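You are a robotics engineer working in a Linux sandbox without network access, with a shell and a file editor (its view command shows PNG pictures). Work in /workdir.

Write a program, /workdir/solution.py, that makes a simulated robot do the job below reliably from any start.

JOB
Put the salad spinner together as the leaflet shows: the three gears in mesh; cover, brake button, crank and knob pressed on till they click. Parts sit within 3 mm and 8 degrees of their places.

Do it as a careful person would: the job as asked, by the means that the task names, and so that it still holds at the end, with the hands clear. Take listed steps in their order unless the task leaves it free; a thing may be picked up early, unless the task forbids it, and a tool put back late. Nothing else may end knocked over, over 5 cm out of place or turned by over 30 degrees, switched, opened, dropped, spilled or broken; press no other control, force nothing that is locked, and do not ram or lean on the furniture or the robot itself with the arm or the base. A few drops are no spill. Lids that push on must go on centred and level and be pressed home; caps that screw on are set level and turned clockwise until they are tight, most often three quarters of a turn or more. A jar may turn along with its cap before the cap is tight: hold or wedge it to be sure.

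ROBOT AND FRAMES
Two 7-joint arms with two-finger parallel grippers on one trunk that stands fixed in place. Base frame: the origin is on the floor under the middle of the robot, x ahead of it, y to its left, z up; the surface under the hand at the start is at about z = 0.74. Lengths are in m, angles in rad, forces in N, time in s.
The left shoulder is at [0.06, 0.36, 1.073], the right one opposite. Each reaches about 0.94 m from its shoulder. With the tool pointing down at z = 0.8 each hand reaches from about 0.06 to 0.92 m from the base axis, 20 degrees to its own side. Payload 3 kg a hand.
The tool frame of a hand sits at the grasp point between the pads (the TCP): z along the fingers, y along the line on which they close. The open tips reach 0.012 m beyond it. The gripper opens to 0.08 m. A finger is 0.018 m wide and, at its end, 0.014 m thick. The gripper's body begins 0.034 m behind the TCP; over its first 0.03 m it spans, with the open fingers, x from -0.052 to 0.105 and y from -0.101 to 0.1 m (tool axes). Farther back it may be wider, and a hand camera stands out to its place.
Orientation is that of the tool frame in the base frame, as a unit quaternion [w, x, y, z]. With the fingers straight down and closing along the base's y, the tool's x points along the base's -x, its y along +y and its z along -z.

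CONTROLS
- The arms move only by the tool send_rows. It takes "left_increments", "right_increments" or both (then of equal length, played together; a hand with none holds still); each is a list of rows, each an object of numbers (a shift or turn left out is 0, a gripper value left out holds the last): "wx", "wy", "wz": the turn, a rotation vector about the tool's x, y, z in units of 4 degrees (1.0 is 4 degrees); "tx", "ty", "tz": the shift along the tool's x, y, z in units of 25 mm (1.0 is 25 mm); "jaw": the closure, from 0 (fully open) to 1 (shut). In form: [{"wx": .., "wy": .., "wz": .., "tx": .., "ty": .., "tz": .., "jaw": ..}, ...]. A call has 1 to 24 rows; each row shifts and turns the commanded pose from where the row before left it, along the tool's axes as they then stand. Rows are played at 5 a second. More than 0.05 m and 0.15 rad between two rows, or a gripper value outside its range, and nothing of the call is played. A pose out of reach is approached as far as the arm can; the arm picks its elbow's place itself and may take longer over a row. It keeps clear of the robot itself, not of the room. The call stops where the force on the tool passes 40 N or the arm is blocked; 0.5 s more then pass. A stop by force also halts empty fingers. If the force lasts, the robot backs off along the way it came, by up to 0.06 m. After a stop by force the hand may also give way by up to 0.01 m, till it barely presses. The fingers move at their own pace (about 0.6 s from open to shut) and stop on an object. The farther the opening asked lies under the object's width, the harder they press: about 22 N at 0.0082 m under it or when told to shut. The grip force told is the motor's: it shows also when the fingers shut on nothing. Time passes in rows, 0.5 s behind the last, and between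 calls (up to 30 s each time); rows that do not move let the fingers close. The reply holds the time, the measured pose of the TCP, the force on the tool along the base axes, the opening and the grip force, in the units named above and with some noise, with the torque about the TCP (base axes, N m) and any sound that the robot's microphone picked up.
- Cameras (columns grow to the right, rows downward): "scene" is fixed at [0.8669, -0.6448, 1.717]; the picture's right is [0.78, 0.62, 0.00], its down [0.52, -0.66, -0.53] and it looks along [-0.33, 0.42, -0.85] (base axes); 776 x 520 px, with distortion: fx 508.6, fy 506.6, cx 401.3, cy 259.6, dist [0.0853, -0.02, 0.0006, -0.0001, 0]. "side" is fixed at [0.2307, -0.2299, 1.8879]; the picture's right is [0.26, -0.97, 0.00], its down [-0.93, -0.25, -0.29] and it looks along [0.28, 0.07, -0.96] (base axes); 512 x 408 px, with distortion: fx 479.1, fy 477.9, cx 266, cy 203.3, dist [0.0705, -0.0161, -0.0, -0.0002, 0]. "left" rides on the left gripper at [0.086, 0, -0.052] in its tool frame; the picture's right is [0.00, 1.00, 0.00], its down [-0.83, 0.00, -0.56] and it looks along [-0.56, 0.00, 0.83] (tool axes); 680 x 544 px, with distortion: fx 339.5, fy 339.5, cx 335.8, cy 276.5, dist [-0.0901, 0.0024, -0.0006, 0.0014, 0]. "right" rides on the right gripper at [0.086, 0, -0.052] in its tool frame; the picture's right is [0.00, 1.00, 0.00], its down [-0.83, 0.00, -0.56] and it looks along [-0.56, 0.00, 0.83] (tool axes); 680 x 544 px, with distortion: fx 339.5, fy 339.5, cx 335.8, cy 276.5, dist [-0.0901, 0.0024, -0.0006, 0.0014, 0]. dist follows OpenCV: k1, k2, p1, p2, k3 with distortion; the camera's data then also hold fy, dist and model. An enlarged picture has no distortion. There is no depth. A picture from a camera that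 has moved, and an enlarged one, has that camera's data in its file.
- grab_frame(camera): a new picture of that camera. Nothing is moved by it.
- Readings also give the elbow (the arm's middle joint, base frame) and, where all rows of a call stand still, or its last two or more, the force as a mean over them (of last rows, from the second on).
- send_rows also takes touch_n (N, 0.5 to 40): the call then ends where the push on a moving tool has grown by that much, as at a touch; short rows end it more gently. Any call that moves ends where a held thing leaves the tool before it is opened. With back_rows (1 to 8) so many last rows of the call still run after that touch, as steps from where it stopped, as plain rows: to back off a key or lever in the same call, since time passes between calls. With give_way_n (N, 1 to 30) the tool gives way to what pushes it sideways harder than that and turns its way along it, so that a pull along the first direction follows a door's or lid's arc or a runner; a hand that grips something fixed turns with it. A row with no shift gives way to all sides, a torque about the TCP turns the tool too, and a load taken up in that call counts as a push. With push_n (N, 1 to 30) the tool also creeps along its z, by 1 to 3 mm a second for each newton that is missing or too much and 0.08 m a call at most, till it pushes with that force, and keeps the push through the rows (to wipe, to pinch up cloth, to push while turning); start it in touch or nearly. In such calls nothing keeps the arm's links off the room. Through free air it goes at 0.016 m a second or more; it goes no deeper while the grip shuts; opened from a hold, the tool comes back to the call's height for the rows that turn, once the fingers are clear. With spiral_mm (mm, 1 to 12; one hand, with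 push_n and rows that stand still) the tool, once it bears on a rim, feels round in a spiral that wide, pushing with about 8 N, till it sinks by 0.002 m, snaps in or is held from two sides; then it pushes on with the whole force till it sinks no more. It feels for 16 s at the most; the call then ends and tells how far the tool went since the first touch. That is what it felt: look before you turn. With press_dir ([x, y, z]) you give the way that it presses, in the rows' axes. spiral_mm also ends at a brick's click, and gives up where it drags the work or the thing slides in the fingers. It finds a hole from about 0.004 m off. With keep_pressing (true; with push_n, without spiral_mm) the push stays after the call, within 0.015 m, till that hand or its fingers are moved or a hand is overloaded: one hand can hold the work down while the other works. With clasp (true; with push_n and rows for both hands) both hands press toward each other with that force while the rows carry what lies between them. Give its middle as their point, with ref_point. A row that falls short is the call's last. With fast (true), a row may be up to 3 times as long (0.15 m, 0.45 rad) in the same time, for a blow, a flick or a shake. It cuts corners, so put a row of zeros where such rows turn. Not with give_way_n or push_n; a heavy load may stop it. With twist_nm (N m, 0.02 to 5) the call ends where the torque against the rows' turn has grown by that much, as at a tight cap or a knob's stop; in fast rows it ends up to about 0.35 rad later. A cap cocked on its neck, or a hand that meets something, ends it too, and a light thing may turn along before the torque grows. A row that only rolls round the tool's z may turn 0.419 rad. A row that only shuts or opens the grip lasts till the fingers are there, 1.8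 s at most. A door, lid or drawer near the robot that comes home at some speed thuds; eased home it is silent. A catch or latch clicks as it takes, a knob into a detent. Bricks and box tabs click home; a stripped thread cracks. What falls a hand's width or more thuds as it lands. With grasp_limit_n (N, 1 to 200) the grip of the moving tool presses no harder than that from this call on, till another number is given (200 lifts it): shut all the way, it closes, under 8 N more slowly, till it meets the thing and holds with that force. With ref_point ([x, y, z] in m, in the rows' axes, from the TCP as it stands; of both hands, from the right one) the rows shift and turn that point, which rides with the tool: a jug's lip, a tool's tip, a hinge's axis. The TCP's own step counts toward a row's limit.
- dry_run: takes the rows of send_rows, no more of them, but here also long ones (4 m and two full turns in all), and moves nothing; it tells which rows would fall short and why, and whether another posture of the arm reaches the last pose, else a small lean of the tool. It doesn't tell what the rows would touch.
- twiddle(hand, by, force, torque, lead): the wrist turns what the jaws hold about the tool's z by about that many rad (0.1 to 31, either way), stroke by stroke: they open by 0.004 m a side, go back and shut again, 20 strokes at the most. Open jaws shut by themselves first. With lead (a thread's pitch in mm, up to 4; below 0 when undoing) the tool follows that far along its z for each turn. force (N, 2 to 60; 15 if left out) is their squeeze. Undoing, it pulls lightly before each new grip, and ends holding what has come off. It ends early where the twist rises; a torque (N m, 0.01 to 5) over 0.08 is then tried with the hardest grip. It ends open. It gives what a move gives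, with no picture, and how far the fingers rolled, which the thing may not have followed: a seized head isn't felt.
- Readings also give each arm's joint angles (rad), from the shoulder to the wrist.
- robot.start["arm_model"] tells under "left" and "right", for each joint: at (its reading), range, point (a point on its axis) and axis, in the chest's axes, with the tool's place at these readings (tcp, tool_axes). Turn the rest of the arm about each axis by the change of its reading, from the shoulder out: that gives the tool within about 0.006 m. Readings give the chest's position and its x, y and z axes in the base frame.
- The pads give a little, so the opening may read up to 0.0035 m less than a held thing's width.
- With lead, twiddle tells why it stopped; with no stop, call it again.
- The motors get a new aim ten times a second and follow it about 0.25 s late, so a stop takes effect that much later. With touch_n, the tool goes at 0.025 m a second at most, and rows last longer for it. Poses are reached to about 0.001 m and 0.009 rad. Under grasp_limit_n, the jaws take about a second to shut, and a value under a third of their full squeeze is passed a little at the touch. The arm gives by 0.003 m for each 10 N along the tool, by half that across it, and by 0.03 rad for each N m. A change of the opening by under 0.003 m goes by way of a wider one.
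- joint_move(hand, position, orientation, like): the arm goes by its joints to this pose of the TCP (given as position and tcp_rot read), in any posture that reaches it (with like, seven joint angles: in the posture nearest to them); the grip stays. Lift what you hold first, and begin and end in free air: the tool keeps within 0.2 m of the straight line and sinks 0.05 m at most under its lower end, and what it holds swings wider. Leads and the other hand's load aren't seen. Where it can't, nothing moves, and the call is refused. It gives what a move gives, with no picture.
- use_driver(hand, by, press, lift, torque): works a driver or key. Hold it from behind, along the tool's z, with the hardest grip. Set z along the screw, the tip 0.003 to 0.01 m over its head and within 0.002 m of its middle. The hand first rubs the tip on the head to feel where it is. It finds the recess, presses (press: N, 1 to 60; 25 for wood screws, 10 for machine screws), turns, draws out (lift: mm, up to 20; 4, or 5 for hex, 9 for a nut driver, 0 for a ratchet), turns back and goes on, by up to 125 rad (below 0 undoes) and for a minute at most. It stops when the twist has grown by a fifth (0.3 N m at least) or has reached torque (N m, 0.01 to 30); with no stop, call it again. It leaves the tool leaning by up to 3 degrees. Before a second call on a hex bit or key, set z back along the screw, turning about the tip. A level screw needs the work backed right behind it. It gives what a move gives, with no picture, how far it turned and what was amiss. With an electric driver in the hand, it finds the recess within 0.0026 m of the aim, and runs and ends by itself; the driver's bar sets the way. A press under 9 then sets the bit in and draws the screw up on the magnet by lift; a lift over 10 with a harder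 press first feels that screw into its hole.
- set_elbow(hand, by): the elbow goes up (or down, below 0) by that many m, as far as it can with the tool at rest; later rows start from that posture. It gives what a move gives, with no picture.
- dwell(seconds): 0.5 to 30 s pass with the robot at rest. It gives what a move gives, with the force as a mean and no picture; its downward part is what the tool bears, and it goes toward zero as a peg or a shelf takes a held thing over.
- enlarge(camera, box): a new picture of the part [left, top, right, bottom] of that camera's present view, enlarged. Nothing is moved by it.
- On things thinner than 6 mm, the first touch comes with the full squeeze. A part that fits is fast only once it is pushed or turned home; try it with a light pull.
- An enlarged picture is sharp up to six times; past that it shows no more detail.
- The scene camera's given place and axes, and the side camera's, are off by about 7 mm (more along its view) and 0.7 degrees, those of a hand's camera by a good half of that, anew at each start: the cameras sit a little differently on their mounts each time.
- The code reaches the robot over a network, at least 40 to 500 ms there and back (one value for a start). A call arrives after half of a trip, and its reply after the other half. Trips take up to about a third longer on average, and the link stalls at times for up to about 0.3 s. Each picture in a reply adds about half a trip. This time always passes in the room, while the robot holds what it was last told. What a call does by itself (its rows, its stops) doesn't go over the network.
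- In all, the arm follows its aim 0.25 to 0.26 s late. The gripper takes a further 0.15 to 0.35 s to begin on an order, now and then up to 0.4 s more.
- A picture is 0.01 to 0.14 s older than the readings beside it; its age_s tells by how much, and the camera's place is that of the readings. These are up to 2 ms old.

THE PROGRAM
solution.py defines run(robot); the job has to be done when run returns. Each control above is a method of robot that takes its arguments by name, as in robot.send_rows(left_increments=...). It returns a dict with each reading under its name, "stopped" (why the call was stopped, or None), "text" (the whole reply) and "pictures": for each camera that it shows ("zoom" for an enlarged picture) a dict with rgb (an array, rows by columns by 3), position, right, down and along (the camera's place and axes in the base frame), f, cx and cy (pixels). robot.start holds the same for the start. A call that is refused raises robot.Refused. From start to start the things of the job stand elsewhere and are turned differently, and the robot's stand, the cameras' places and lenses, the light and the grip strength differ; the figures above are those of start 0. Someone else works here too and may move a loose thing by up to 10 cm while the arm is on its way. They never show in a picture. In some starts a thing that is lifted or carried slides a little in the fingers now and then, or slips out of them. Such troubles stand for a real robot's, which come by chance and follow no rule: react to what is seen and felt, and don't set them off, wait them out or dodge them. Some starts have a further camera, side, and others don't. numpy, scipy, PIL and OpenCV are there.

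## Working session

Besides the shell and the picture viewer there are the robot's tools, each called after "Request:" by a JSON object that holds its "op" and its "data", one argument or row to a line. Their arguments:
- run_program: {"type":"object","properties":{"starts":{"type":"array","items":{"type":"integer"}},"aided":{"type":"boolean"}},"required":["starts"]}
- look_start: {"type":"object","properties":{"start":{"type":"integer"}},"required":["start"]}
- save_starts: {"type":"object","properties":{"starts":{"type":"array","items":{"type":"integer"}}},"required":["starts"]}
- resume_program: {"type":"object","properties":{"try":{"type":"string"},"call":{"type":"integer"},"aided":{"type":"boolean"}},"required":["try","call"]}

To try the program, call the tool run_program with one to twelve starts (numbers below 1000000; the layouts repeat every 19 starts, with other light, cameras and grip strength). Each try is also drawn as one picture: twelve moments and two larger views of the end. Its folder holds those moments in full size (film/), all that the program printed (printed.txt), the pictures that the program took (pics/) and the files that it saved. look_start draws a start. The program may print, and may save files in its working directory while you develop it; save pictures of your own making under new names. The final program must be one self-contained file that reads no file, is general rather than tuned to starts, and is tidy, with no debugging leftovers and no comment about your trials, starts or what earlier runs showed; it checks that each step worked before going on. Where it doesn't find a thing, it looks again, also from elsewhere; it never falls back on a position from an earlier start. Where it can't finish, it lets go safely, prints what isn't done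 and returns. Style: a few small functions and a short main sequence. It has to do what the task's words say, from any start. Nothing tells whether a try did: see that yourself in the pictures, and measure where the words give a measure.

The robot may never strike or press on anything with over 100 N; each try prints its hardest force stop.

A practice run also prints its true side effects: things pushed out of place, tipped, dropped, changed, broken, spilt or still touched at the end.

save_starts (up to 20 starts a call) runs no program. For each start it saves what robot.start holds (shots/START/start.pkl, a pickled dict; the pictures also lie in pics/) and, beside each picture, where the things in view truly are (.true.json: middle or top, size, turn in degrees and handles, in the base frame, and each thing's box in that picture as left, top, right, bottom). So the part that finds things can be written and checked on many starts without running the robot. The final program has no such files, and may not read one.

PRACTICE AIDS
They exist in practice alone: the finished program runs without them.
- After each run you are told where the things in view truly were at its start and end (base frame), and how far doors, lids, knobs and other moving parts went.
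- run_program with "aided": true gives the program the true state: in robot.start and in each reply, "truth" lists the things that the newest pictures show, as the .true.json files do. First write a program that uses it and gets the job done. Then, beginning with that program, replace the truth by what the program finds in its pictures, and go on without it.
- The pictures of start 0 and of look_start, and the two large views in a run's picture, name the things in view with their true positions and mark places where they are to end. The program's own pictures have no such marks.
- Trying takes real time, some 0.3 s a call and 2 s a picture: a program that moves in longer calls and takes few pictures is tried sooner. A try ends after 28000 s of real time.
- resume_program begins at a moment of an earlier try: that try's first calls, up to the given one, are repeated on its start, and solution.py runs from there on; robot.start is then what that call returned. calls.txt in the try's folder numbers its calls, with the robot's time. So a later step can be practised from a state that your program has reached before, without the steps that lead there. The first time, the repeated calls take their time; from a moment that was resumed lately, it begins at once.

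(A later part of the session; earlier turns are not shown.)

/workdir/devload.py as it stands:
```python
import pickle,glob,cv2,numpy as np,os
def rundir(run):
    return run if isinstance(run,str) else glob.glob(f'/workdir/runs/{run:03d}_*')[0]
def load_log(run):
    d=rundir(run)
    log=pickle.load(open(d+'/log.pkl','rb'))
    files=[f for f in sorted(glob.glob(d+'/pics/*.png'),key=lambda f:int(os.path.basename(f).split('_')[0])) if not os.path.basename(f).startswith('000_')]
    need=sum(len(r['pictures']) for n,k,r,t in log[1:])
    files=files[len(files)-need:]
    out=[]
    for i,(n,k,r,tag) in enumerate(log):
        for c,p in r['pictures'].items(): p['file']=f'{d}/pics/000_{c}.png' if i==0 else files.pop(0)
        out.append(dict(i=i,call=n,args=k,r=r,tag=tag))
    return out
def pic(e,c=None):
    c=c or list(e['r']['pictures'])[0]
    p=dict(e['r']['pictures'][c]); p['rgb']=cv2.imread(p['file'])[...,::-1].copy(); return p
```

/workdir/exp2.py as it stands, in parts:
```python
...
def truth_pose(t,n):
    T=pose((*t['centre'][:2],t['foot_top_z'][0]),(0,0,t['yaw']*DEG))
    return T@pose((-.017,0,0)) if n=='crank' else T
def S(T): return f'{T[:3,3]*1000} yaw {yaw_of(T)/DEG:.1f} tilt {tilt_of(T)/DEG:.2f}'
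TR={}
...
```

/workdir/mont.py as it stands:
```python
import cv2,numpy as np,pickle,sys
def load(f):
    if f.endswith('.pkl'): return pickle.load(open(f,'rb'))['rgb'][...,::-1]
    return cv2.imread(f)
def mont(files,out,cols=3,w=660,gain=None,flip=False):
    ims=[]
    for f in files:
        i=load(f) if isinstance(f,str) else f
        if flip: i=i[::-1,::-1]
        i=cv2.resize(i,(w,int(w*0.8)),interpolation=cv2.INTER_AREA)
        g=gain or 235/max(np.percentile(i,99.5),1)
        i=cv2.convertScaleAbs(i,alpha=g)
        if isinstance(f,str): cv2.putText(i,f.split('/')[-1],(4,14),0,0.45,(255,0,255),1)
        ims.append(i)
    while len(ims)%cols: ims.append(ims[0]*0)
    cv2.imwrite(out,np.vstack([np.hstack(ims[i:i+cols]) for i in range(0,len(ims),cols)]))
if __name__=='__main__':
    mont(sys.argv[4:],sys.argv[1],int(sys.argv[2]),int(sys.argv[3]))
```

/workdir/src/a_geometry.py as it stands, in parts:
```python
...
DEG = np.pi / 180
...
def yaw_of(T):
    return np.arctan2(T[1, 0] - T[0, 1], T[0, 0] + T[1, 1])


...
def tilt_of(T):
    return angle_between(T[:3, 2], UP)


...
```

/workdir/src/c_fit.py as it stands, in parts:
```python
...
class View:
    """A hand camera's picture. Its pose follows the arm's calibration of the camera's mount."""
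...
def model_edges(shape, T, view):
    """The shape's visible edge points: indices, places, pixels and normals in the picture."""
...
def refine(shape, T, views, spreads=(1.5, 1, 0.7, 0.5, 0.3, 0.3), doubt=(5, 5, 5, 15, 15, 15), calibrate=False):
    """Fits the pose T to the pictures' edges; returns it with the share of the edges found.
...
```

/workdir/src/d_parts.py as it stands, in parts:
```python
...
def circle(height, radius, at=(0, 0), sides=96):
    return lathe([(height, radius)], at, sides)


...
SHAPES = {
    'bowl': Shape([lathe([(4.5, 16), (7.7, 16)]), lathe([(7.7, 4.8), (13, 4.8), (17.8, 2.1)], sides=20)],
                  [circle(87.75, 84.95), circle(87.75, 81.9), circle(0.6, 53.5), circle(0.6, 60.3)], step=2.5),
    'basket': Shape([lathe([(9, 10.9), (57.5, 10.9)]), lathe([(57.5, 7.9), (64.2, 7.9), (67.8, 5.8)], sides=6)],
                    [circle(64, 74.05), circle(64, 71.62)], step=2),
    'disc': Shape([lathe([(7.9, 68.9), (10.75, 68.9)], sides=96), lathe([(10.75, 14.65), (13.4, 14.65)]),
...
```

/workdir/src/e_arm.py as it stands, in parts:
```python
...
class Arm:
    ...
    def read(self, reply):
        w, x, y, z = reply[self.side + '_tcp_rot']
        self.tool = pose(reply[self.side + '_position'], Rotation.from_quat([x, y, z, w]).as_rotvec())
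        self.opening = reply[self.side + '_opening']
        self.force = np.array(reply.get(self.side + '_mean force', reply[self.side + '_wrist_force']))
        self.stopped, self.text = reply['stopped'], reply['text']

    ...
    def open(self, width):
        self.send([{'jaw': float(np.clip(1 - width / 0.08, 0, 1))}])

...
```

Request:
{"op": "run_program", "data": {
  "starts": [190,191,192,194,198,199,200,201,202,204,205,207],
  "aided": true
}}

```text
start 190: the program ran to its end; ended at 72 s after 44 calls; force stops 0; side effects: none; picture: runs/007_start190/film.png
truly, at the start (base frame, m): spinner bowl middle [0.596, -0.099, 0.784], turned -89.0 degrees; spinner basket middle [0.656, 0.299, 0.786], turned -14.0 degrees; drive disc middle [0.667, 0.09, 0.775], turned -180.0 degrees; spinner lid middle [0.632, -0.307, 0.768], turned -176.0 degrees; small gear middle [0.418, 0.33, 0.744], turned -113.0 degrees; idler gear middle [0.452, 0.071, 0.754], turned -156.0 degrees; large gear middle [0.519, 0.118, 0.772], turned 176.0 degrees; gear cover middle [0.666, -0.553, 0.769], turned -113.0 degrees; brake button middle [0.541, -0.526, 0.763], turned 44.0 degrees; spinner crank middle [0.441, -0.102, 0.753], turned -64.0 degrees; spinner knob middle [0.557, -0.448, 0.766], turned 38.0 degrees; prep board middle [0.59, 0.179, 0.746], turned -91.0 degrees; prep board middle [0.587, -0.37, 0.746], turned -91.0 degrees; spinner leaflet middle [0.873, -0.023, 0.873], turned -93.0 degrees
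truly, at the end (base frame, m): spinner bowl middle [0.596, -0.099, 0.784], turned -89.0 degrees; spinner basket middle [0.656, 0.299, 0.786], turned -14.0 degrees; drive disc middle [0.667, 0.09, 0.775], turned -180.0 degrees; spinner lid middle [0.632, -0.307, 0.768], turned -176.0 degrees; small gear middle [0.418, 0.33, 0.744], turned -113.0 degrees; idler gear middle [0.452, 0.071, 0.754], turned -156.0 degrees; large gear middle [0.519, 0.118, 0.772], turned 176.0 degrees; gear cover middle [0.666, -0.553, 0.769], turned -113.0 degrees; brake button middle [0.541, -0.526, 0.763], turned 44.0 degrees; spinner crank middle [0.441, -0.102, 0.753], turned -64.0 degrees; spinner knob middle [0.557, -0.448, 0.766], turned 38.0 degrees; prep board middle [0.587, -0.37, 0.746], turned -91.0 degrees
calib left [ 0.07 -0.87  0.17] [ 0.39 -0.77 -0.03] [667.46  89.74 752.15] yaw -170.3 tilt 0.97 0.67184204
calib right [-1.03  0.83 -4.38] [ 0.59 -0.2   1.06] [ 632.43 -307.22  752.04] yaw -176.4 tilt 1.19 0.651006
[] []

start 191: the program ran to its end; ended at 120 s after 82 calls; force stops 0; side effects: none; picture: runs/007_start191/film.png
truly, at the start (base frame, m): spinner bowl middle [0.589, 0.005, 0.784], turned -90.0 degrees; spinner basket middle [0.641, 0.426, 0.786], turned 77.0 degrees; drive disc middle [0.634, 0.191, 0.775], turned -90.0 degrees; spinner lid middle [0.626, -0.193, 0.768], turned -90.0 degrees; small gear middle [0.427, 0.372, 0.744], turned -28.0 degrees; idler gear middle [0.453, 0.454, 0.752], turned 22.0 degrees; large gear middle [0.437, 0.075, 0.76], turned 38.0 degrees; gear cover middle [0.714, -0.405, 0.769], turned -55.0 degrees; brake button middle [0.458, -0.309, 0.763], turned -102.0 degrees; spinner crank middle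 [0.404, -0.112, 0.753], turned -74.0 degrees; spinner knob middle [0.411, -0.237, 0.752], turned -99.0 degrees; prep board middle [0.584, -0.271, 0.746], turned -90.0 degrees; prep board middle [0.584, 0.281, 0.746], turned -90.0 degrees
truly, at the end (base frame, m): spinner bowl middle [0.589, 0.005, 0.784], turned -90.0 degrees; spinner basket middle [0.641, 0.426, 0.786], turned 77.0 degrees; drive disc middle [0.632, 0.191, 0.775], turned -88.0 degrees; spinner lid middle [0.626, -0.193, 0.768], turned -90.0 degrees; small gear middle [0.427, 0.372, 0.744], turned -28.0 degrees; idler gear middle [0.453, 0.454, 0.752], turned 22.0 degrees; large gear middle [0.437, 0.075, 0.76], turned 38.0 degrees; gear cover middle [0.714, -0.405, 0.769], turned -55.0 degrees; brake button middle [0.458, -0.309, 0.763], turned -102.0 degrees; spinner crank middle [0.404, -0.112, 0.753], turned -74.0 degrees; spinner knob middle [0.411, -0.237, 0.752], turned -99.0 degrees; prep board middle [0.584, 0.281, 0.746], turned -90.0 degrees; prep board middle [0.584, -0.271, 0.746], turned -90.0 degrees
calib left [ 2.45  3.95 -6.87] [ 0.38 -0.05  0.26] [634.11 190.74 754.51] yaw -92.1 tilt 0.33 0.8868499
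carry disc True None None 0.0122 [-0.39  1.94  1.16] yaw -0.0 tilt 0.19 0.84
carry disc True None None 0.0086 [-0.59 -0.19  0.91] yaw -3.7 tilt 2.73 0.23
carry disc True None None 0.0123 [-0.98  0.59  0.51] yaw -0.0 tilt 0.39 0.87
calib right [ 1.37  1.95 -0.32] [0.76 0.37 0.09] [ 626.15 -192.22  753.25] yaw -90.4 tilt 2.43 0.44742113
[] []

start 192: the program ran to its end; ended at 143 s after 82 calls; force stops 0; side effects: none; picture: runs/007_start192/film.png
truly, at the start (base frame, m): spinner bowl middle [0.486, -0.094, 0.784], turned -94.0 degrees; spinner basket middle [0.58, 0.351, 0.786], turned -46.0 degrees; drive disc middle [0.533, 0.132, 0.775], turned 28.0 degrees; spinner lid middle [0.526, -0.293, 0.768], turned -90.0 degrees; small gear middle [0.328, 0.104, 0.744], turned 49.0 degrees; idler gear middle [0.302, 0.26, 0.745], turned 75.0 degrees; large gear middle [0.388, 0.368, 0.767], turned 64.0 degrees; gear cover middle [0.631, -0.479, 0.768], turned 179.0 degrees; brake button middle [0.616, -0.172, 0.751], turned 111.0 degrees; spinner crank middle [0.295, -0.204, 0.753], turned -43.0 degrees; spinner knob middle [0.391, -0.313, 0.766], turned -125.0 degrees; prep board middle [0.484, -0.371, 0.746], turned -90.0 degrees; spinner leaflet middle [0.783, -0.134, 0.873], turned -78.0 degrees; prep board middle [0.48, 0.187, 0.746], turned -87.0 degrees
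truly, at the end (base frame, m): spinner bowl middle [0.486, -0.094, 0.784], turned -94.0 degrees; spinner basket middle [0.58, 0.351, 0.786], turned -46.0 degrees; drive disc middle [0.534, 0.132, 0.775], turned 29.0 degrees; spinner lid middle [0.526, -0.293, 0.768], turned -90.0 degrees; small gear middle [0.328, 0.104, 0.744], turned 49.0 degrees; idler gear middle [0.302, 0.26, 0.745], turned 75.0 degrees; large gear middle [0.388, 0.368, 0.767], turned 64.0 degrees; gear cover middle [0.631, -0.479, 0.768], turned 179.0 degrees; brake button middle [0.616, -0.172, 0.751], turned 111.0 degrees; spinner crank middle [0.295, -0.204, 0.753], turned -43.0 degrees; spinner knob middle [0.391, -0.313, 0.766], turned -125.0 degrees; prep board middle [0.484, -0.371, 0.746], turned -90.0 degrees
calib left [-1.62  2.19 -7.86] [ 0.46 -0.32 -0.18] [533.49 131.71 752.98] yaw 30.7 tilt 0.14 0.8995461
carry disc True None None 0.0125 [-0.17 -0.12  0.18] yaw -0.8 tilt 0.55 0.83
carry disc True None None 0.0127 [ 0.07 -0.33  0.02] yaw -0.6 tilt 0.13 0.86
carry disc True None None 0.0126 [ 0.15 -0.02  0.11] yaw -0.8 tilt 0.22 0.84
calib right [0.87 0.94 1.92] [-0.24 -0.82 -1.01] [ 526.23 -293.85  751.94] yaw -88.4 tilt 0.76 0.3710717
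[] []

start 194: the program ran to its end; ended at 173 s after 120 calls; force stops 0; side effects: none; picture: runs/007_start194/film.png
truly, at the start (base frame, m): spinner bowl middle [0.639, -0.095, 0.784], turned -90.0 degrees; spinner basket middle [0.694, 0.37, 0.783], turned -165.0 degrees; drive disc middle [0.684, 0.091, 0.775], turned -90.0 degrees; spinner lid middle [0.676, -0.293, 0.768], turned -90.0 degrees; small gear middle [0.45, 0.096, 0.744], turned 48.0 degrees; idler gear middle [0.475, 0.035, 0.745], turned -171.0 degrees; large gear middle [0.514, 0.386, 0.76], turned -34.0 degrees; gear cover middle [0.703, -0.576, 0.767], turned -115.0 degrees; brake button middle [0.486, -0.488, 0.751], turned 95.0 degrees; spinner crank middle [0.467, -0.243, 0.753], turned 8.0 degrees; spinner knob middle [0.557, -0.337, 0.766], turned 55.0 degrees; prep board middle [0.634, 0.181, 0.746], turned -90.0 degrees; prep board middle [0.634, -0.371, 0.746], turned -90.0 degrees
truly, at the end (base frame, m): spinner bowl middle [0.639, -0.095, 0.784], turned -90.0 degrees; spinner basket middle [0.694, 0.37, 0.783], turned -165.0 degrees; drive disc middle [0.683, 0.091, 0.775], turned -86.0 degrees; spinner lid middle [0.674, -0.294, 0.768], turned -90.0 degrees; small gear middle [0.45, 0.096, 0.744], turned 48.0 degrees; idler gear middle [0.475, 0.035, 0.745], turned -171.0 degrees; large gear middle [0.514, 0.386, 0.76], turned -34.0 degrees; gear cover middle [0.703, -0.576, 0.767], turned -115.0 degrees; brake button middle [0.486, -0.488, 0.751], turned 95.0 degrees; spinner crank middle [0.467, -0.243, 0.753], turned 8.0 degrees; spinner knob middle [0.557, -0.337, 0.766], turned 55.0 degrees; prep board middle [0.634, -0.371, 0.746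], turned -90.0 degrees
calib left [-0.54  1.97 -2.62] [-0.04 -0.16  0.03] [684.34  90.8  752.14] yaw -90.8 tilt 0.02 0.90962994
carry disc True None None 0.0123 [-0.06  0.42  0.2 ] yaw -1.8 tilt 0.54 0.85
carry disc True None None 0.0124 [ 0.35 -0.26  0.03] yaw -2.2 tilt 0.11 0.86
carry disc True None None 0.0124 [-0.83 -0.03 -0.16] yaw 0.4 tilt 0.07 0.83
calib right [ 0.68  0.28 -1.63] [-0.13  0.24  0.09] [ 676.11 -293.19  751.76] yaw -90.2 tilt 0.05 0.8846818
carry lid True None None 0.0213 [ 0.36  0.03 -0.82] yaw -0.1 tilt 0.12 0.87
carry lid True None None 0.0211 [ 0.1  -0.33 -0.17] yaw 0.0 tilt 0.06 0.86
carry lid True None None 0.0214 [-0.92 -2.82  0.26] yaw -0.1 tilt 0.38 0.86
[] []

start 198: the program ran to its end; ended at 162 s after 93 calls; force stops 0; side effects: none; picture: runs/007_start198/film.png
truly, at the start (base frame, m): spinner bowl middle [0.68, -0.045, 0.784], turned -90.0 degrees; spinner basket middle [0.777, 0.325, 0.786], turned 88.0 degrees; drive disc middle [0.747, 0.14, 0.775], turned -170.0 degrees; spinner lid middle [0.726, -0.243, 0.768], turned -90.0 degrees; small gear middle [0.561, 0.265, 0.756], turned 70.0 degrees; idler gear middle [0.547, -0.098, 0.745], turned 97.0 degrees; large gear middle [0.568, 0.41, 0.769], turned 168.0 degrees; gear cover middle [0.812, -0.475, 0.768], turned 102.0 degrees; brake button middle [0.501, -0.271, 0.751], turned -88.0 degrees; spinner crank middle [0.54, -0.263, 0.753], turned -82.0 degrees; spinner knob middle [0.66, -0.395, 0.766], turned 127.0 degrees; prep board middle [0.684, 0.231, 0.746], turned -90.0 degrees; prep board middle [0.684, -0.321, 0.746], turned -90.0 degrees
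truly, at the end (base frame, m): spinner bowl middle [0.68, -0.045, 0.784], turned -90.0 degrees; spinner basket middle [0.777, 0.325, 0.786], turned 88.0 degrees; drive disc middle [0.748, 0.141, 0.775], turned -166.0 degrees; spinner lid middle [0.727, -0.243, 0.768], turned -90.0 degrees; small gear middle [0.561, 0.265, 0.756], turned 70.0 degrees; idler gear middle [0.547, -0.098, 0.745], turned 97.0 degrees; large gear middle [0.568, 0.41, 0.769], turned 168.0 degrees; gear cover middle [0.812, -0.475, 0.768], turned 102.0 degrees; brake button middle [0.501, -0.271, 0.751], turned -88.0 degrees; spinner crank middle [0.54, -0.263, 0.753], turned -82.0 degrees; spinner knob middle [0.66, -0.395, 0.766], turned 127.0 degrees
calib left [-4.28 -1.6   6.74] [-0.2   0.6  -0.53] [747.3  139.95 751.22] yaw -171.3 tilt 0.05 0.90201575
carry disc True None None 0.0125 [-0.06  0.04 -0.17] yaw -1.4 tilt 0.08 0.83
carry disc True None None 0.0127 [ 0.25 -0.35 -0.01] yaw -1.7 tilt 0.40 0.82
carry disc True None None 0.0123 [-0.54  0.78 -0.1 ] yaw -1.3 tilt 0.09 0.8
calib right [-0.58 -1.06 -2.6 ] [-0.06  0.05  0.45] [ 725.74 -243.32  752.83] yaw -90.4 tilt 0.14 0.813125
carry lid False stopped in row 9 (right hand): the held thing left the tool; the commanded pose is now the measured one None 0.0001 [-0.37  0.51 -0.02] yaw -1.1 tilt 0.96 0.17
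[] [(88, 'stopped in row 9 (right hand): the held thing left the tool;')]

start 199: the program ran to its end; ended at 183 s after 122 calls; force stops 0; side effects: none; picture: runs/007_start199/film.png
truly, at the start (base frame, m): spinner bowl middle [0.72, -0.15, 0.784], turned 2.0 degrees; spinner basket middle [0.828, 0.236, 0.784], turned -151.0 degrees; drive disc middle [0.763, 0.049, 0.775], turned 90.0 degrees; spinner lid middle [0.726, -0.343, 0.768], turned -90.0 degrees; small gear middle [0.671, 0.267, 0.756], turned 176.0 degrees; idler gear middle [0.511, 0.136, 0.745], turned -60.0 degrees; large gear middle [0.527, 0.004, 0.766], turned -89.0 degrees; gear cover middle [0.768, -0.615, 0.767], turned -78.0 degrees; brake button middle [0.633, -0.623, 0.751], turned -26.0 degrees; spinner crank middle [0.515, -0.336, 0.753], turned 161.0 degrees; spinner knob middle [0.506, -0.253, 0.754], turned 125.0 degrees; prep board middle [0.684, 0.131, 0.746], turned -90.0 degrees; prep board middle [0.684, -0.421, 0.746], turned -90.0 degrees
truly, at the end (base frame, m): spinner bowl middle [0.72, -0.15, 0.784], turned 2.0 degrees; spinner basket middle [0.828, 0.236, 0.784], turned -151.0 degrees; drive disc middle [0.762, 0.049, 0.775], turned 93.0 degrees; spinner lid middle [0.729, -0.344, 0.768], turned -90.0 degrees; small gear middle [0.671, 0.267, 0.756], turned 176.0 degrees; idler gear middle [0.511, 0.136, 0.745], turned -60.0 degrees; large gear middle [0.527, 0.004, 0.766], turned -89.0 degrees; gear cover middle [0.768, -0.615, 0.767], turned -78.0 degrees; brake button middle [0.633, -0.623, 0.751], turned -26.0 degrees; spinner crank middle [0.515, -0.336, 0.753], turned 161.0 degrees; spinner knob middle [0.506, -0.253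, 0.754], turned 125.0 degrees
calib left [-2.56  0.    5.05] [ 0.12  0.3  -0.1 ] [763.25  48.67 750.87] yaw 89.4 tilt 0.16 0.9181807
carry disc True None None 0.0124 [ 0.43  0.08 -0.33] yaw -1.7 tilt 0.25 0.83
carry disc True None None 0.0124 [-0.02  0.44 -0.37] yaw -1.0 tilt 0.14 0.83
carry disc True None None 0.0121 [ 0.13  0.65 -0.14] yaw -0.6 tilt 0.25 0.86
calib right [1.09 0.65 1.42] [-0.26  0.51  0.06] [ 725.73 -343.5   751.62] yaw -90.2 tilt 0.52 0.70042455
carry lid True None None 0.0215 [ 0.24 -1.66 -0.13] yaw 0.2 tilt 0.48 0.86
carry lid True None None 0.0212 [ 0.55 -2.15 -0.61] yaw 0.3 tilt 0.90 0.84
carry lid True None None 0.0213 [ 1.59  0.02 -0.06] yaw -0.1 tilt 0.43 0.88
[] []

start 200: the program ran to its end; ended at 219 s after 125 calls; force stops 0; side effects: none; picture: runs/007_start200/film.png
truly, at the start (base frame, m): spinner bowl middle [0.641, 0.002, 0.784], turned -93.0 degrees; spinner basket middle [0.722, 0.464, 0.784], turned -90.0 degrees; drive disc middle [0.623, 0.189, 0.775], turned 88.0 degrees; spinner lid middle [0.679, -0.254, 0.768], turned -89.0 degrees; small gear middle [0.497, 0.123, 0.752], turned -70.0 degrees; idler gear middle [0.447, 0.242, 0.745], turned 144.0 degrees; large gear middle [0.478, 0.378, 0.766], turned -170.0 degrees; gear cover middle [0.678, -0.473, 0.766], turned -10.0 degrees; brake button middle [0.459, -0.046, 0.751], turned 92.0 degrees; spinner crank middle [0.514, -0.471, 0.753], turned 86.0 degrees; spinner knob middle [0.468, -0.37, 0.752], turned -89.0 degrees; prep board middle [0.634, -0.271, 0.746], turned -90.0 degrees; prep board middle [0.634, 0.281, 0.746], turned -90.0 degrees; spinner leaflet middle [0.924, -0.043, 0.873], turned -100.0 degrees
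truly, at the end (base frame, m): spinner bowl middle [0.641, 0.002, 0.784], turned -93.0 degrees; spinner basket middle [0.722, 0.464, 0.784], turned -90.0 degrees; drive disc middle [0.622, 0.19, 0.775], turned 92.0 degrees; spinner lid middle [0.677, -0.255, 0.768], turned -89.0 degrees; small gear middle [0.497, 0.123, 0.752], turned -70.0 degrees; idler gear middle [0.447, 0.242, 0.745], turned 144.0 degrees; large gear middle [0.478, 0.378, 0.766], turned -170.0 degrees; gear cover middle [0.678, -0.473, 0.766], turned -10.0 degrees; brake button middle [0.459, -0.046, 0.751], turned 92.0 degrees; spinner crank middle [0.514, -0.471, 0.753], turned 86.0 degrees; spinner knob middle [0.468, -0.37, 0.752], turned -89.0 degrees
calib left [ 1.69 -3.49 -1.79] [-0.26 -0.07 -0.17] [622.95 188.65 750.68] yaw 87.1 tilt 0.11 0.8730393
carry disc True None None 0.0124 [-0.33  0.2  -0.28] yaw -3.2 tilt 0.21 0.79
carry disc True None None 0.0126 [-0.51 -1.22 -0.3 ] yaw -0.6 tilt 0.11 0.8
carry disc True None None 0.0125 [-0.11 -0.23 -0.38] yaw -0.9 tilt 0.07 0.76
calib right [0.72 1.59 0.06] [ 0.41 -0.06  0.27] [ 678.79 -254.39  752.89] yaw -89.7 tilt 0.22 0.87426883
carry lid True None None 0.0216 [0.63 1.26 0.5 ] yaw 0.0 tilt 0.37 0.89
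carry lid True None None 0.0214 [-0.79  1.12 -0.25] yaw 0.3 tilt 0.21 0.88
carry lid True None None 0.0213 [0.62 0.85 0.39] yaw -0.3 tilt 0.32 0.88
[] []

start 201: the program ran to its end; ended at 105 s after 71 calls; force stops 0; side effects: none; picture: runs/007_start201/film.png
truly, at the start (base frame, m): spinner bowl middle [0.689, -0.045, 0.784], turned -90.0 degrees; spinner basket middle [0.809, 0.36, 0.786], turned 42.0 degrees; drive disc middle [0.728, 0.141, 0.775], turned 11.0 degrees; spinner lid middle [0.726, -0.243, 0.768], turned -90.0 degrees; small gear middle [0.583, 0.279, 0.756], turned 54.0 degrees; idler gear middle [0.547, 0.139, 0.751], turned -108.0 degrees; large gear middle [0.596, 0.434, 0.76], turned -28.0 degrees; gear cover middle [0.702, -0.431, 0.771], turned -81.0 degrees; brake button middle [0.472, -0.192, 0.75], turned 80.0 degrees; spinner crank middle [0.534, -0.271, 0.76], turned 166.0 degrees; spinner knob middle [0.53, -0.47, 0.754], turned -118.0 degrees; prep board middle [0.695, 0.236, 0.746], turned -93.0 degrees; prep board middle [0.684, -0.321, 0.746], turned -90.0 degrees
truly, at the end (base frame, m): spinner bowl middle [0.689, -0.045, 0.784], turned -90.0 degrees; spinner basket middle [0.809, 0.36, 0.786], turned 42.0 degrees; drive disc middle [0.728, 0.141, 0.775], turned 11.0 degrees; spinner lid middle [0.728, -0.237, 0.768], turned -86.0 degrees; small gear middle [0.583, 0.279, 0.756], turned 54.0 degrees; idler gear middle [0.547, 0.139, 0.751], turned -108.0 degrees; large gear middle [0.596, 0.434, 0.76], turned -28.0 degrees; gear cover middle [0.702, -0.431, 0.771], turned -81.0 degrees; brake button middle [0.472, -0.192, 0.75], turned 80.0 degrees; spinner crank middle [0.534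, -0.271, 0.76], turned 166.0 degrees; spinner knob middle [0.53, -0.47, 0.754], turned -118.0 degrees
calib left [ 1.12 -0.89 -0.8 ] [0.55 0.27 0.01] [727.82 141.21 752.13] yaw 5.1 tilt 2.44 0.4039138
calib right [-0.35 -1.43 -1.47] [-0.13  0.02  0.28] [ 725.71 -243.4   751.58] yaw -90.1 tilt 0.09 0.8851807
carry lid True None None 0.0212 [-0.38  0.13  0.11] yaw -0.3 tilt 0.21 0.87
carry lid False stopped in row 11 (right hand): the held thing left the tool; the commanded pose is now the measured one thud 0.0003 [ 0.08  0.35 -0.52] yaw -0.5 tilt 0.82 0.2
MOVED spinner lid [0.726, -0.243, 0.768] [0.728, -0.237, 0.768] 0 call 68
[(66, 'thud')] [(66, 'stopped in row 11 (right hand): the held thing left the tool')]

start 202: the program ran to its end; ended at 55 s after 40 calls; force stops 0; side effects: none; picture: runs/007_start202/film.png
truly, at the start (base frame, m): spinner bowl middle [0.486, -0.033, 0.784], turned -85.0 degrees; spinner basket middle [0.422, 0.481, 0.78], turned 31.0 degrees; drive disc middle [0.505, 0.249, 0.775], turned -104.0 degrees; spinner lid middle [0.521, -0.244, 0.768], turned -89.0 degrees; small gear middle [0.696, 0.267, 0.744], turned -86.0 degrees; idler gear middle [0.294, 0.182, 0.745], turned 50.0 degrees; large gear middle [0.334, -0.074, 0.76], turned 67.0 degrees; gear cover middle [0.558, -0.464, 0.771], turned -134.0 degrees; brake button middle [0.365, -0.306, 0.763], turned 36.0 degrees; spinner crank middle [0.302, -0.195, 0.753], turned -146.0 degrees; spinner knob middle [0.362, -0.476, 0.766], turned -90.0 degrees; prep board middle [0.48, -0.322, 0.746], turned -89.0 degrees; prep board middle [0.472, 0.263, 0.746], turned -92.0 degrees; spinner leaflet middle [0.763, -0.004, 0.873], turned -98.0 degrees
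truly, at the end (base frame, m): spinner bowl middle [0.486, -0.033, 0.784], turned -85.0 degrees; spinner basket middle [0.422, 0.481, 0.78], turned 31.0 degrees; drive disc middle [0.505, 0.249, 0.775], turned -104.0 degrees; spinner lid middle [0.521, -0.244, 0.768], turned -89.0 degrees; small gear middle [0.696, 0.267, 0.744], turned -86.0 degrees; idler gear middle [0.294, 0.182, 0.745], turned 50.0 degrees; large gear middle [0.334, -0.074, 0.76], turned 67.0 degrees; gear cover middle [0.558, -0.464, 0.771], turned -134.0 degrees; brake button middle [0.365, -0.306, 0.763], turned 36.0 degrees; spinner crank middle [0.302, -0.195, 0.753], turned -146.0 degrees; spinner knob middle [0.362, -0.476, 0.766], turned -90.0 degrees; prep board middle [0.48, -0.322, 0.746], turned -89.0 degrees; prep board middle [0.472, 0.263, 0.746], turned -92.0 degrees
calib left [-0.52 -3.41  5.23] [ 0.55 -0.36 -0.52] [504.58 248.63 747.93] yaw -97.4 tilt 1.86 0.56034976
calib right [-2.47 -1.07 -2.73] [-0.28 -0.18 -0.97] [ 521.07 -244.23  753.5 ] yaw -88.1 tilt 0.44 0.53370595
[] []

start 204: the program ran to its end; ended at 64 s after 44 calls; force stops 0; side effects: none; picture: runs/007_start204/film.png
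truly, at the start (base frame, m): spinner bowl middle [0.526, -0.143, 0.784], turned -89.0 degrees; spinner basket middle [0.618, 0.289, 0.786], turned 177.0 degrees; drive disc middle [0.584, 0.041, 0.775], turned -90.0 degrees; spinner lid middle [0.531, -0.344, 0.768], turned -172.0 degrees; small gear middle [0.348, -0.002, 0.744], turned 171.0 degrees; idler gear middle [0.408, -0.015, 0.757], turned -50.0 degrees; large gear middle [0.364, 0.174, 0.76], turned -89.0 degrees; gear cover middle [0.686, -0.516, 0.768], turned -18.0 degrees; brake button middle [0.676, -0.175, 0.751], turned 156.0 degrees; spinner crank middle [0.376, -0.322, 0.759], turned 172.0 degrees; spinner knob middle [0.386, -0.564, 0.754], turned -108.0 degrees; prep board middle [0.534, -0.421, 0.746], turned -90.0 degrees; prep board middle [0.534, 0.131, 0.746], turned -90.0 degrees; spinner leaflet middle [0.814, -0.065, 0.873], turned -94.0 degrees
truly, at the end (base frame, m): spinner bowl middle [0.526, -0.143, 0.784], turned -89.0 degrees; spinner basket middle [0.618, 0.289, 0.786], turned 177.0 degrees; drive disc middle [0.584, 0.041, 0.775], turned -90.0 degrees; spinner lid middle [0.531, -0.344, 0.768], turned -172.0 degrees; small gear middle [0.348, -0.002, 0.744], turned 171.0 degrees; idler gear middle [0.408, -0.015, 0.757], turned -50.0 degrees; large gear middle [0.364, 0.174, 0.76], turned -89.0 degrees; gear cover middle [0.686, -0.516, 0.768], turned -18.0 degrees; brake button middle [0.676, -0.175, 0.751], turned 156.0 degrees; spinner crank middle [0.376, -0.322, 0.759], turned 172.0 degrees; spinner knob middle [0.386, -0.564, 0.754], turned -108.0 degrees; prep board middle [0.534, -0.421, 0.746], turned -90.0 degrees
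calib left [ 1.57  3.78 -2.25] [-0.08  0.45  0.48] [584.39  40.79 753.69] yaw -94.6 tilt 1.74 0.35150078
calib right [-0.24  0.76  6.66] [-0.39  0.01 -0.71] [ 531.41 -343.25  751.78] yaw -171.4 tilt 1.43 0.3928897
[] []

start 205: the program ran to its end; ended at 190 s after 117 calls; force stops 0; side effects: none; picture: runs/007_start205/film.png
truly, at the start (base frame, m): spinner bowl middle [0.583, -0.148, 0.784], turned -87.0 degrees; spinner basket middle [0.655, 0.275, 0.786], turned 17.0 degrees; drive disc middle [0.634, 0.041, 0.775], turned -90.0 degrees; spinner lid middle [0.626, -0.343, 0.768], turned -90.0 degrees; small gear middle [0.404, 0.136, 0.744], turned 74.0 degrees; idler gear middle [0.48, 0.242, 0.757], turned 51.0 degrees; large gear middle [0.41, -0.135, 0.76], turned -97.0 degrees; gear cover middle [0.496, -0.621, 0.767], turned -94.0 degrees; brake button middle [0.427, -0.457, 0.751], turned -31.0 degrees; spinner crank middle [0.441, -0.295, 0.761], turned -172.0 degrees; spinner knob middle [0.511, -0.474, 0.766], turned 12.0 degrees; prep board middle [0.584, -0.421, 0.746], turned -90.0 degrees; prep board middle [0.584, 0.131, 0.746], turned -90.0 degrees
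truly, at the end (base frame, m): spinner bowl middle [0.583, -0.148, 0.784], turned -87.0 degrees; spinner basket middle [0.655, 0.275, 0.786], turned 17.0 degrees; drive disc middle [0.632, 0.042, 0.775], turned -85.0 degrees; spinner lid middle [0.626, -0.343, 0.768], turned -90.0 degrees; small gear middle [0.404, 0.136, 0.744], turned 74.0 degrees; idler gear middle [0.48, 0.242, 0.757], turned 51.0 degrees; large gear middle [0.41, -0.135, 0.76], turned -97.0 degrees; gear cover middle [0.496, -0.621, 0.767], turned -94.0 degrees; brake button middle [0.427, -0.457, 0.751], turned -31.0 degrees; spinner crank middle [0.44, -0.295, 0.761], turned -172.0 degrees; spinner knob middle [0.511, -0.474, 0.766], turned 12.0 degrees; prep board middle [0.584, -0.421, 0.746], turned -90.0 degrees
calib left [ 0.36  0.28 -9.75] [0.27 0.07 0.38] [633.76  41.17 751.88] yaw -89.2 tilt 0.07 0.8971012
carry disc True None None 0.0123 [ 0.67 -0.11 -0.1 ] yaw -3.4 tilt 0.22 0.83
carry disc True None None 0.0124 [ 0.39  0.26 -0.19] yaw -1.6 tilt 0.03 0.84
carry disc True None None 0.0122 [ 0.95  0.38 -0.08] yaw -0.6 tilt 0.05 0.82
calib right [0.74 3.17 2.27] [ 0.17 -0.16 -0.02] [ 625.9  -342.7   753.05] yaw -90.1 tilt 0.12 0.89758444
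carry lid True None None 0.0213 [0.17 0.83 0.3 ] yaw -0.1 tilt 0.43 0.85
carry lid True None None 0.0212 [-0.56 -0.95  0.5 ] yaw -0.1 tilt 0.16 0.86
carry lid True None None 0.0213 [0.53 0.66 0.37] yaw -0.1 tilt 0.19 0.87
[] []

start 207: the program ran to its end; ended at 193 s after 116 calls; force stops 0; side effects: none; picture: runs/007_start207/film.png
truly, at the start (base frame, m): spinner bowl middle [0.631, 0.1, 0.784], turned -92.0 degrees; spinner basket middle [0.742, 0.534, 0.786], turned -58.0 degrees; drive disc middle [0.684, 0.291, 0.775], turned -90.0 degrees; spinner lid middle [0.676, -0.093, 0.768], turned -90.0 degrees; small gear middle [0.461, 0.326, 0.744], turned -160.0 degrees; idler gear middle [0.54, 0.291, 0.757], turned -158.0 degrees; large gear middle [0.452, 0.199, 0.76], turned -112.0 degrees; gear cover middle [0.658, -0.273, 0.771], turned 22.0 degrees; brake button middle [0.462, -0.055, 0.751], turned 30.0 degrees; spinner crank middle [0.788, -0.297, 0.759], turned -39.0 degrees; spinner knob middle [0.568, -0.368, 0.754], turned 87.0 degrees; prep board middle [0.634, -0.171, 0.746], turned -90.0 degrees; prep board middle [0.634, 0.381, 0.746], turned -90.0 degrees
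truly, at the end (base frame, m): spinner bowl middle [0.631, 0.1, 0.784], turned -92.0 degrees; spinner basket middle [0.742, 0.534, 0.786], turned -58.0 degrees; drive disc middle [0.684, 0.291, 0.775], turned -86.0 degrees; spinner lid middle [0.674, -0.094, 0.768], turned -90.0 degrees; small gear middle [0.461, 0.326, 0.744], turned -160.0 degrees; idler gear middle [0.54, 0.291, 0.757], turned -158.0 degrees; large gear middle [0.452, 0.199, 0.76], turned -112.0 degrees; gear cover middle [0.658, -0.273, 0.771], turned 22.0 degrees; brake button middle [0.462, -0.055, 0.751], turned 30.0 degrees; spinner crank middle [0.788, -0.297, 0.759], turned -39.0 degrees; spinner knob middle [0.568, -0.368, 0.754], turned 87.0 degrees; prep board middle [0.634, 0.381, 0.746], turned -90.0 degrees
calib left [-1.54 -0.3   5.28] [0.25 0.32 0.08] [683.95 291.13 752.69] yaw -90.7 tilt 0.08 0.8721498
carry disc True None None 0.0124 [ 1.12  0.58 -0.13] yaw -3.1 tilt 0.04 0.81
carry disc True None None 0.0124 [ 0.55  0.87 -0.36] yaw -0.7 tilt 0.16 0.81
carry disc True None None 0.0124 [ 0.23  0.22 -0.21] yaw 0.2 tilt 0.11 0.82
calib right [ 3.43 -3.02 -4.17] [-0.34 -0.23  0.21] [676.01 -93.11 751.53] yaw -90.0 tilt 0.02 0.86303544
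carry lid True None None 0.0213 [-0.22 -0.3  -0.14] yaw -0.0 tilt 0.04 0.88
carry lid True None None 0.0213 [0.69 0.07 0.1 ] yaw -0.0 tilt 0.25 0.88
carry lid True None None 0.0212 [ 0.16  0.11 -0.13] yaw -0.1 tilt 0.59 0.88
[] []
```

```bash
cd /workdir
cat > dev.py <<'E'
import sys,pickle,os,glob,time
for f in sorted(glob.glob('/workdir/src/[a-y]_*.py'),key=lambda f:'abdcefghijklmnopqrstuvwxyz'.index(os.path.basename(f)[0])): exec(compile(open(f).read(),f,'exec'))
from devload import *
from mont import mont
np.set_printoptions(precision=2,suppress=True,linewidth=200)
NAMES={'lid':'spinner lid','disc':'drive disc','bowl':'spinner bowl','basket':'spinner basket','small gear':'small gear','idler gear':'idler gear','large gear':'large gear','cover':'gear cover','button':'brake button','knob':'spinner knob','crank':'spinner crank','leaflet':'spinner leaflet'}
def S(T): return f'{T[:3,3]*1000} yaw {yaw_of(T)/DEG:.1f} tilt {tilt_of(T)/DEG:.2f}'
class FakeRobot:
    def __init__(s,start): s.start=start
class Run:
    def __init__(s,d):
        s.dir=d; s.A=load_log(d); st=dict(s.A[0]['r']); st['pictures']={c:pic(s.A[0],c) for c in ('left','right')}
        s.arms={k:Arm(FakeRobot(st),k) for k in ('left','right')}
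        s.truth={}
        for e in s.A:
            for t in e['r'].get('truth',[]): s.truth.setdefault(t['name'],t)
    def view(s,i):
        e=s.A[i]; side=e['args']['camera']; j=i
        while side+'_position' not in s.A[j]['r']: j-=1
        a=s.arms[side]; a.read(s.A[j]['r']); v=View(pic(e),a); v.i=i; return v
    def views(s,tag,side=None): return [s.view(e['i']) for e in s.A if e['tag']==tag and e['call']=='enlarge' and side in(None,e['args']['camera'])]
    def pose(s,n):
        t=s.truth[NAMES[n]]; T=pose((*t['centre'][:2],t['foot_top_z'][0]),(0,0,t['yaw']*DEG))
        return T@pose((-.017,0,0)) if n=='crank' else T
def runs(n): return sorted(glob.glob(f'/workdir/runs/{n:03d}_*'))
def overlay(view,items,r=7):
    im=view.rgb[...,::-1].copy(); im=cv2.convertScaleAbs(im,alpha=235/np.percentile(im,99.5))
    for sh,T in items:
        for u in model_edges(sh,T,view)[2]: cv2.circle(im,tuple(np.rint(u*8).astype(int)),r,(255,0,255),-1,cv2.LINE_AA,3)
    return im
E
cat > t5.py <<'E'
exec(open('dev.py').read())
ims=[]
for d,n in (('runs/007_start204','disc'),('runs/007_start192','lid')):
    R=Run(d); vs=R.views('calib '+n); T=R.pose(n)
    ims+=[overlay(v,[(SHAPES[n],T)]) for v in vs]
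    T,q=refine(SHAPES[n],T,vs,(5,4,3,2,1.5,1,.7,.5,.3,.3,.3),calibrate=True); print(q)
    ims+=[overlay(v,[(SHAPES[n],T)]) for v in vs]
mont(ims,'v/a.png',4,480)
E
python3 t5.py
```

```text
0.35150078
0.3710717
```

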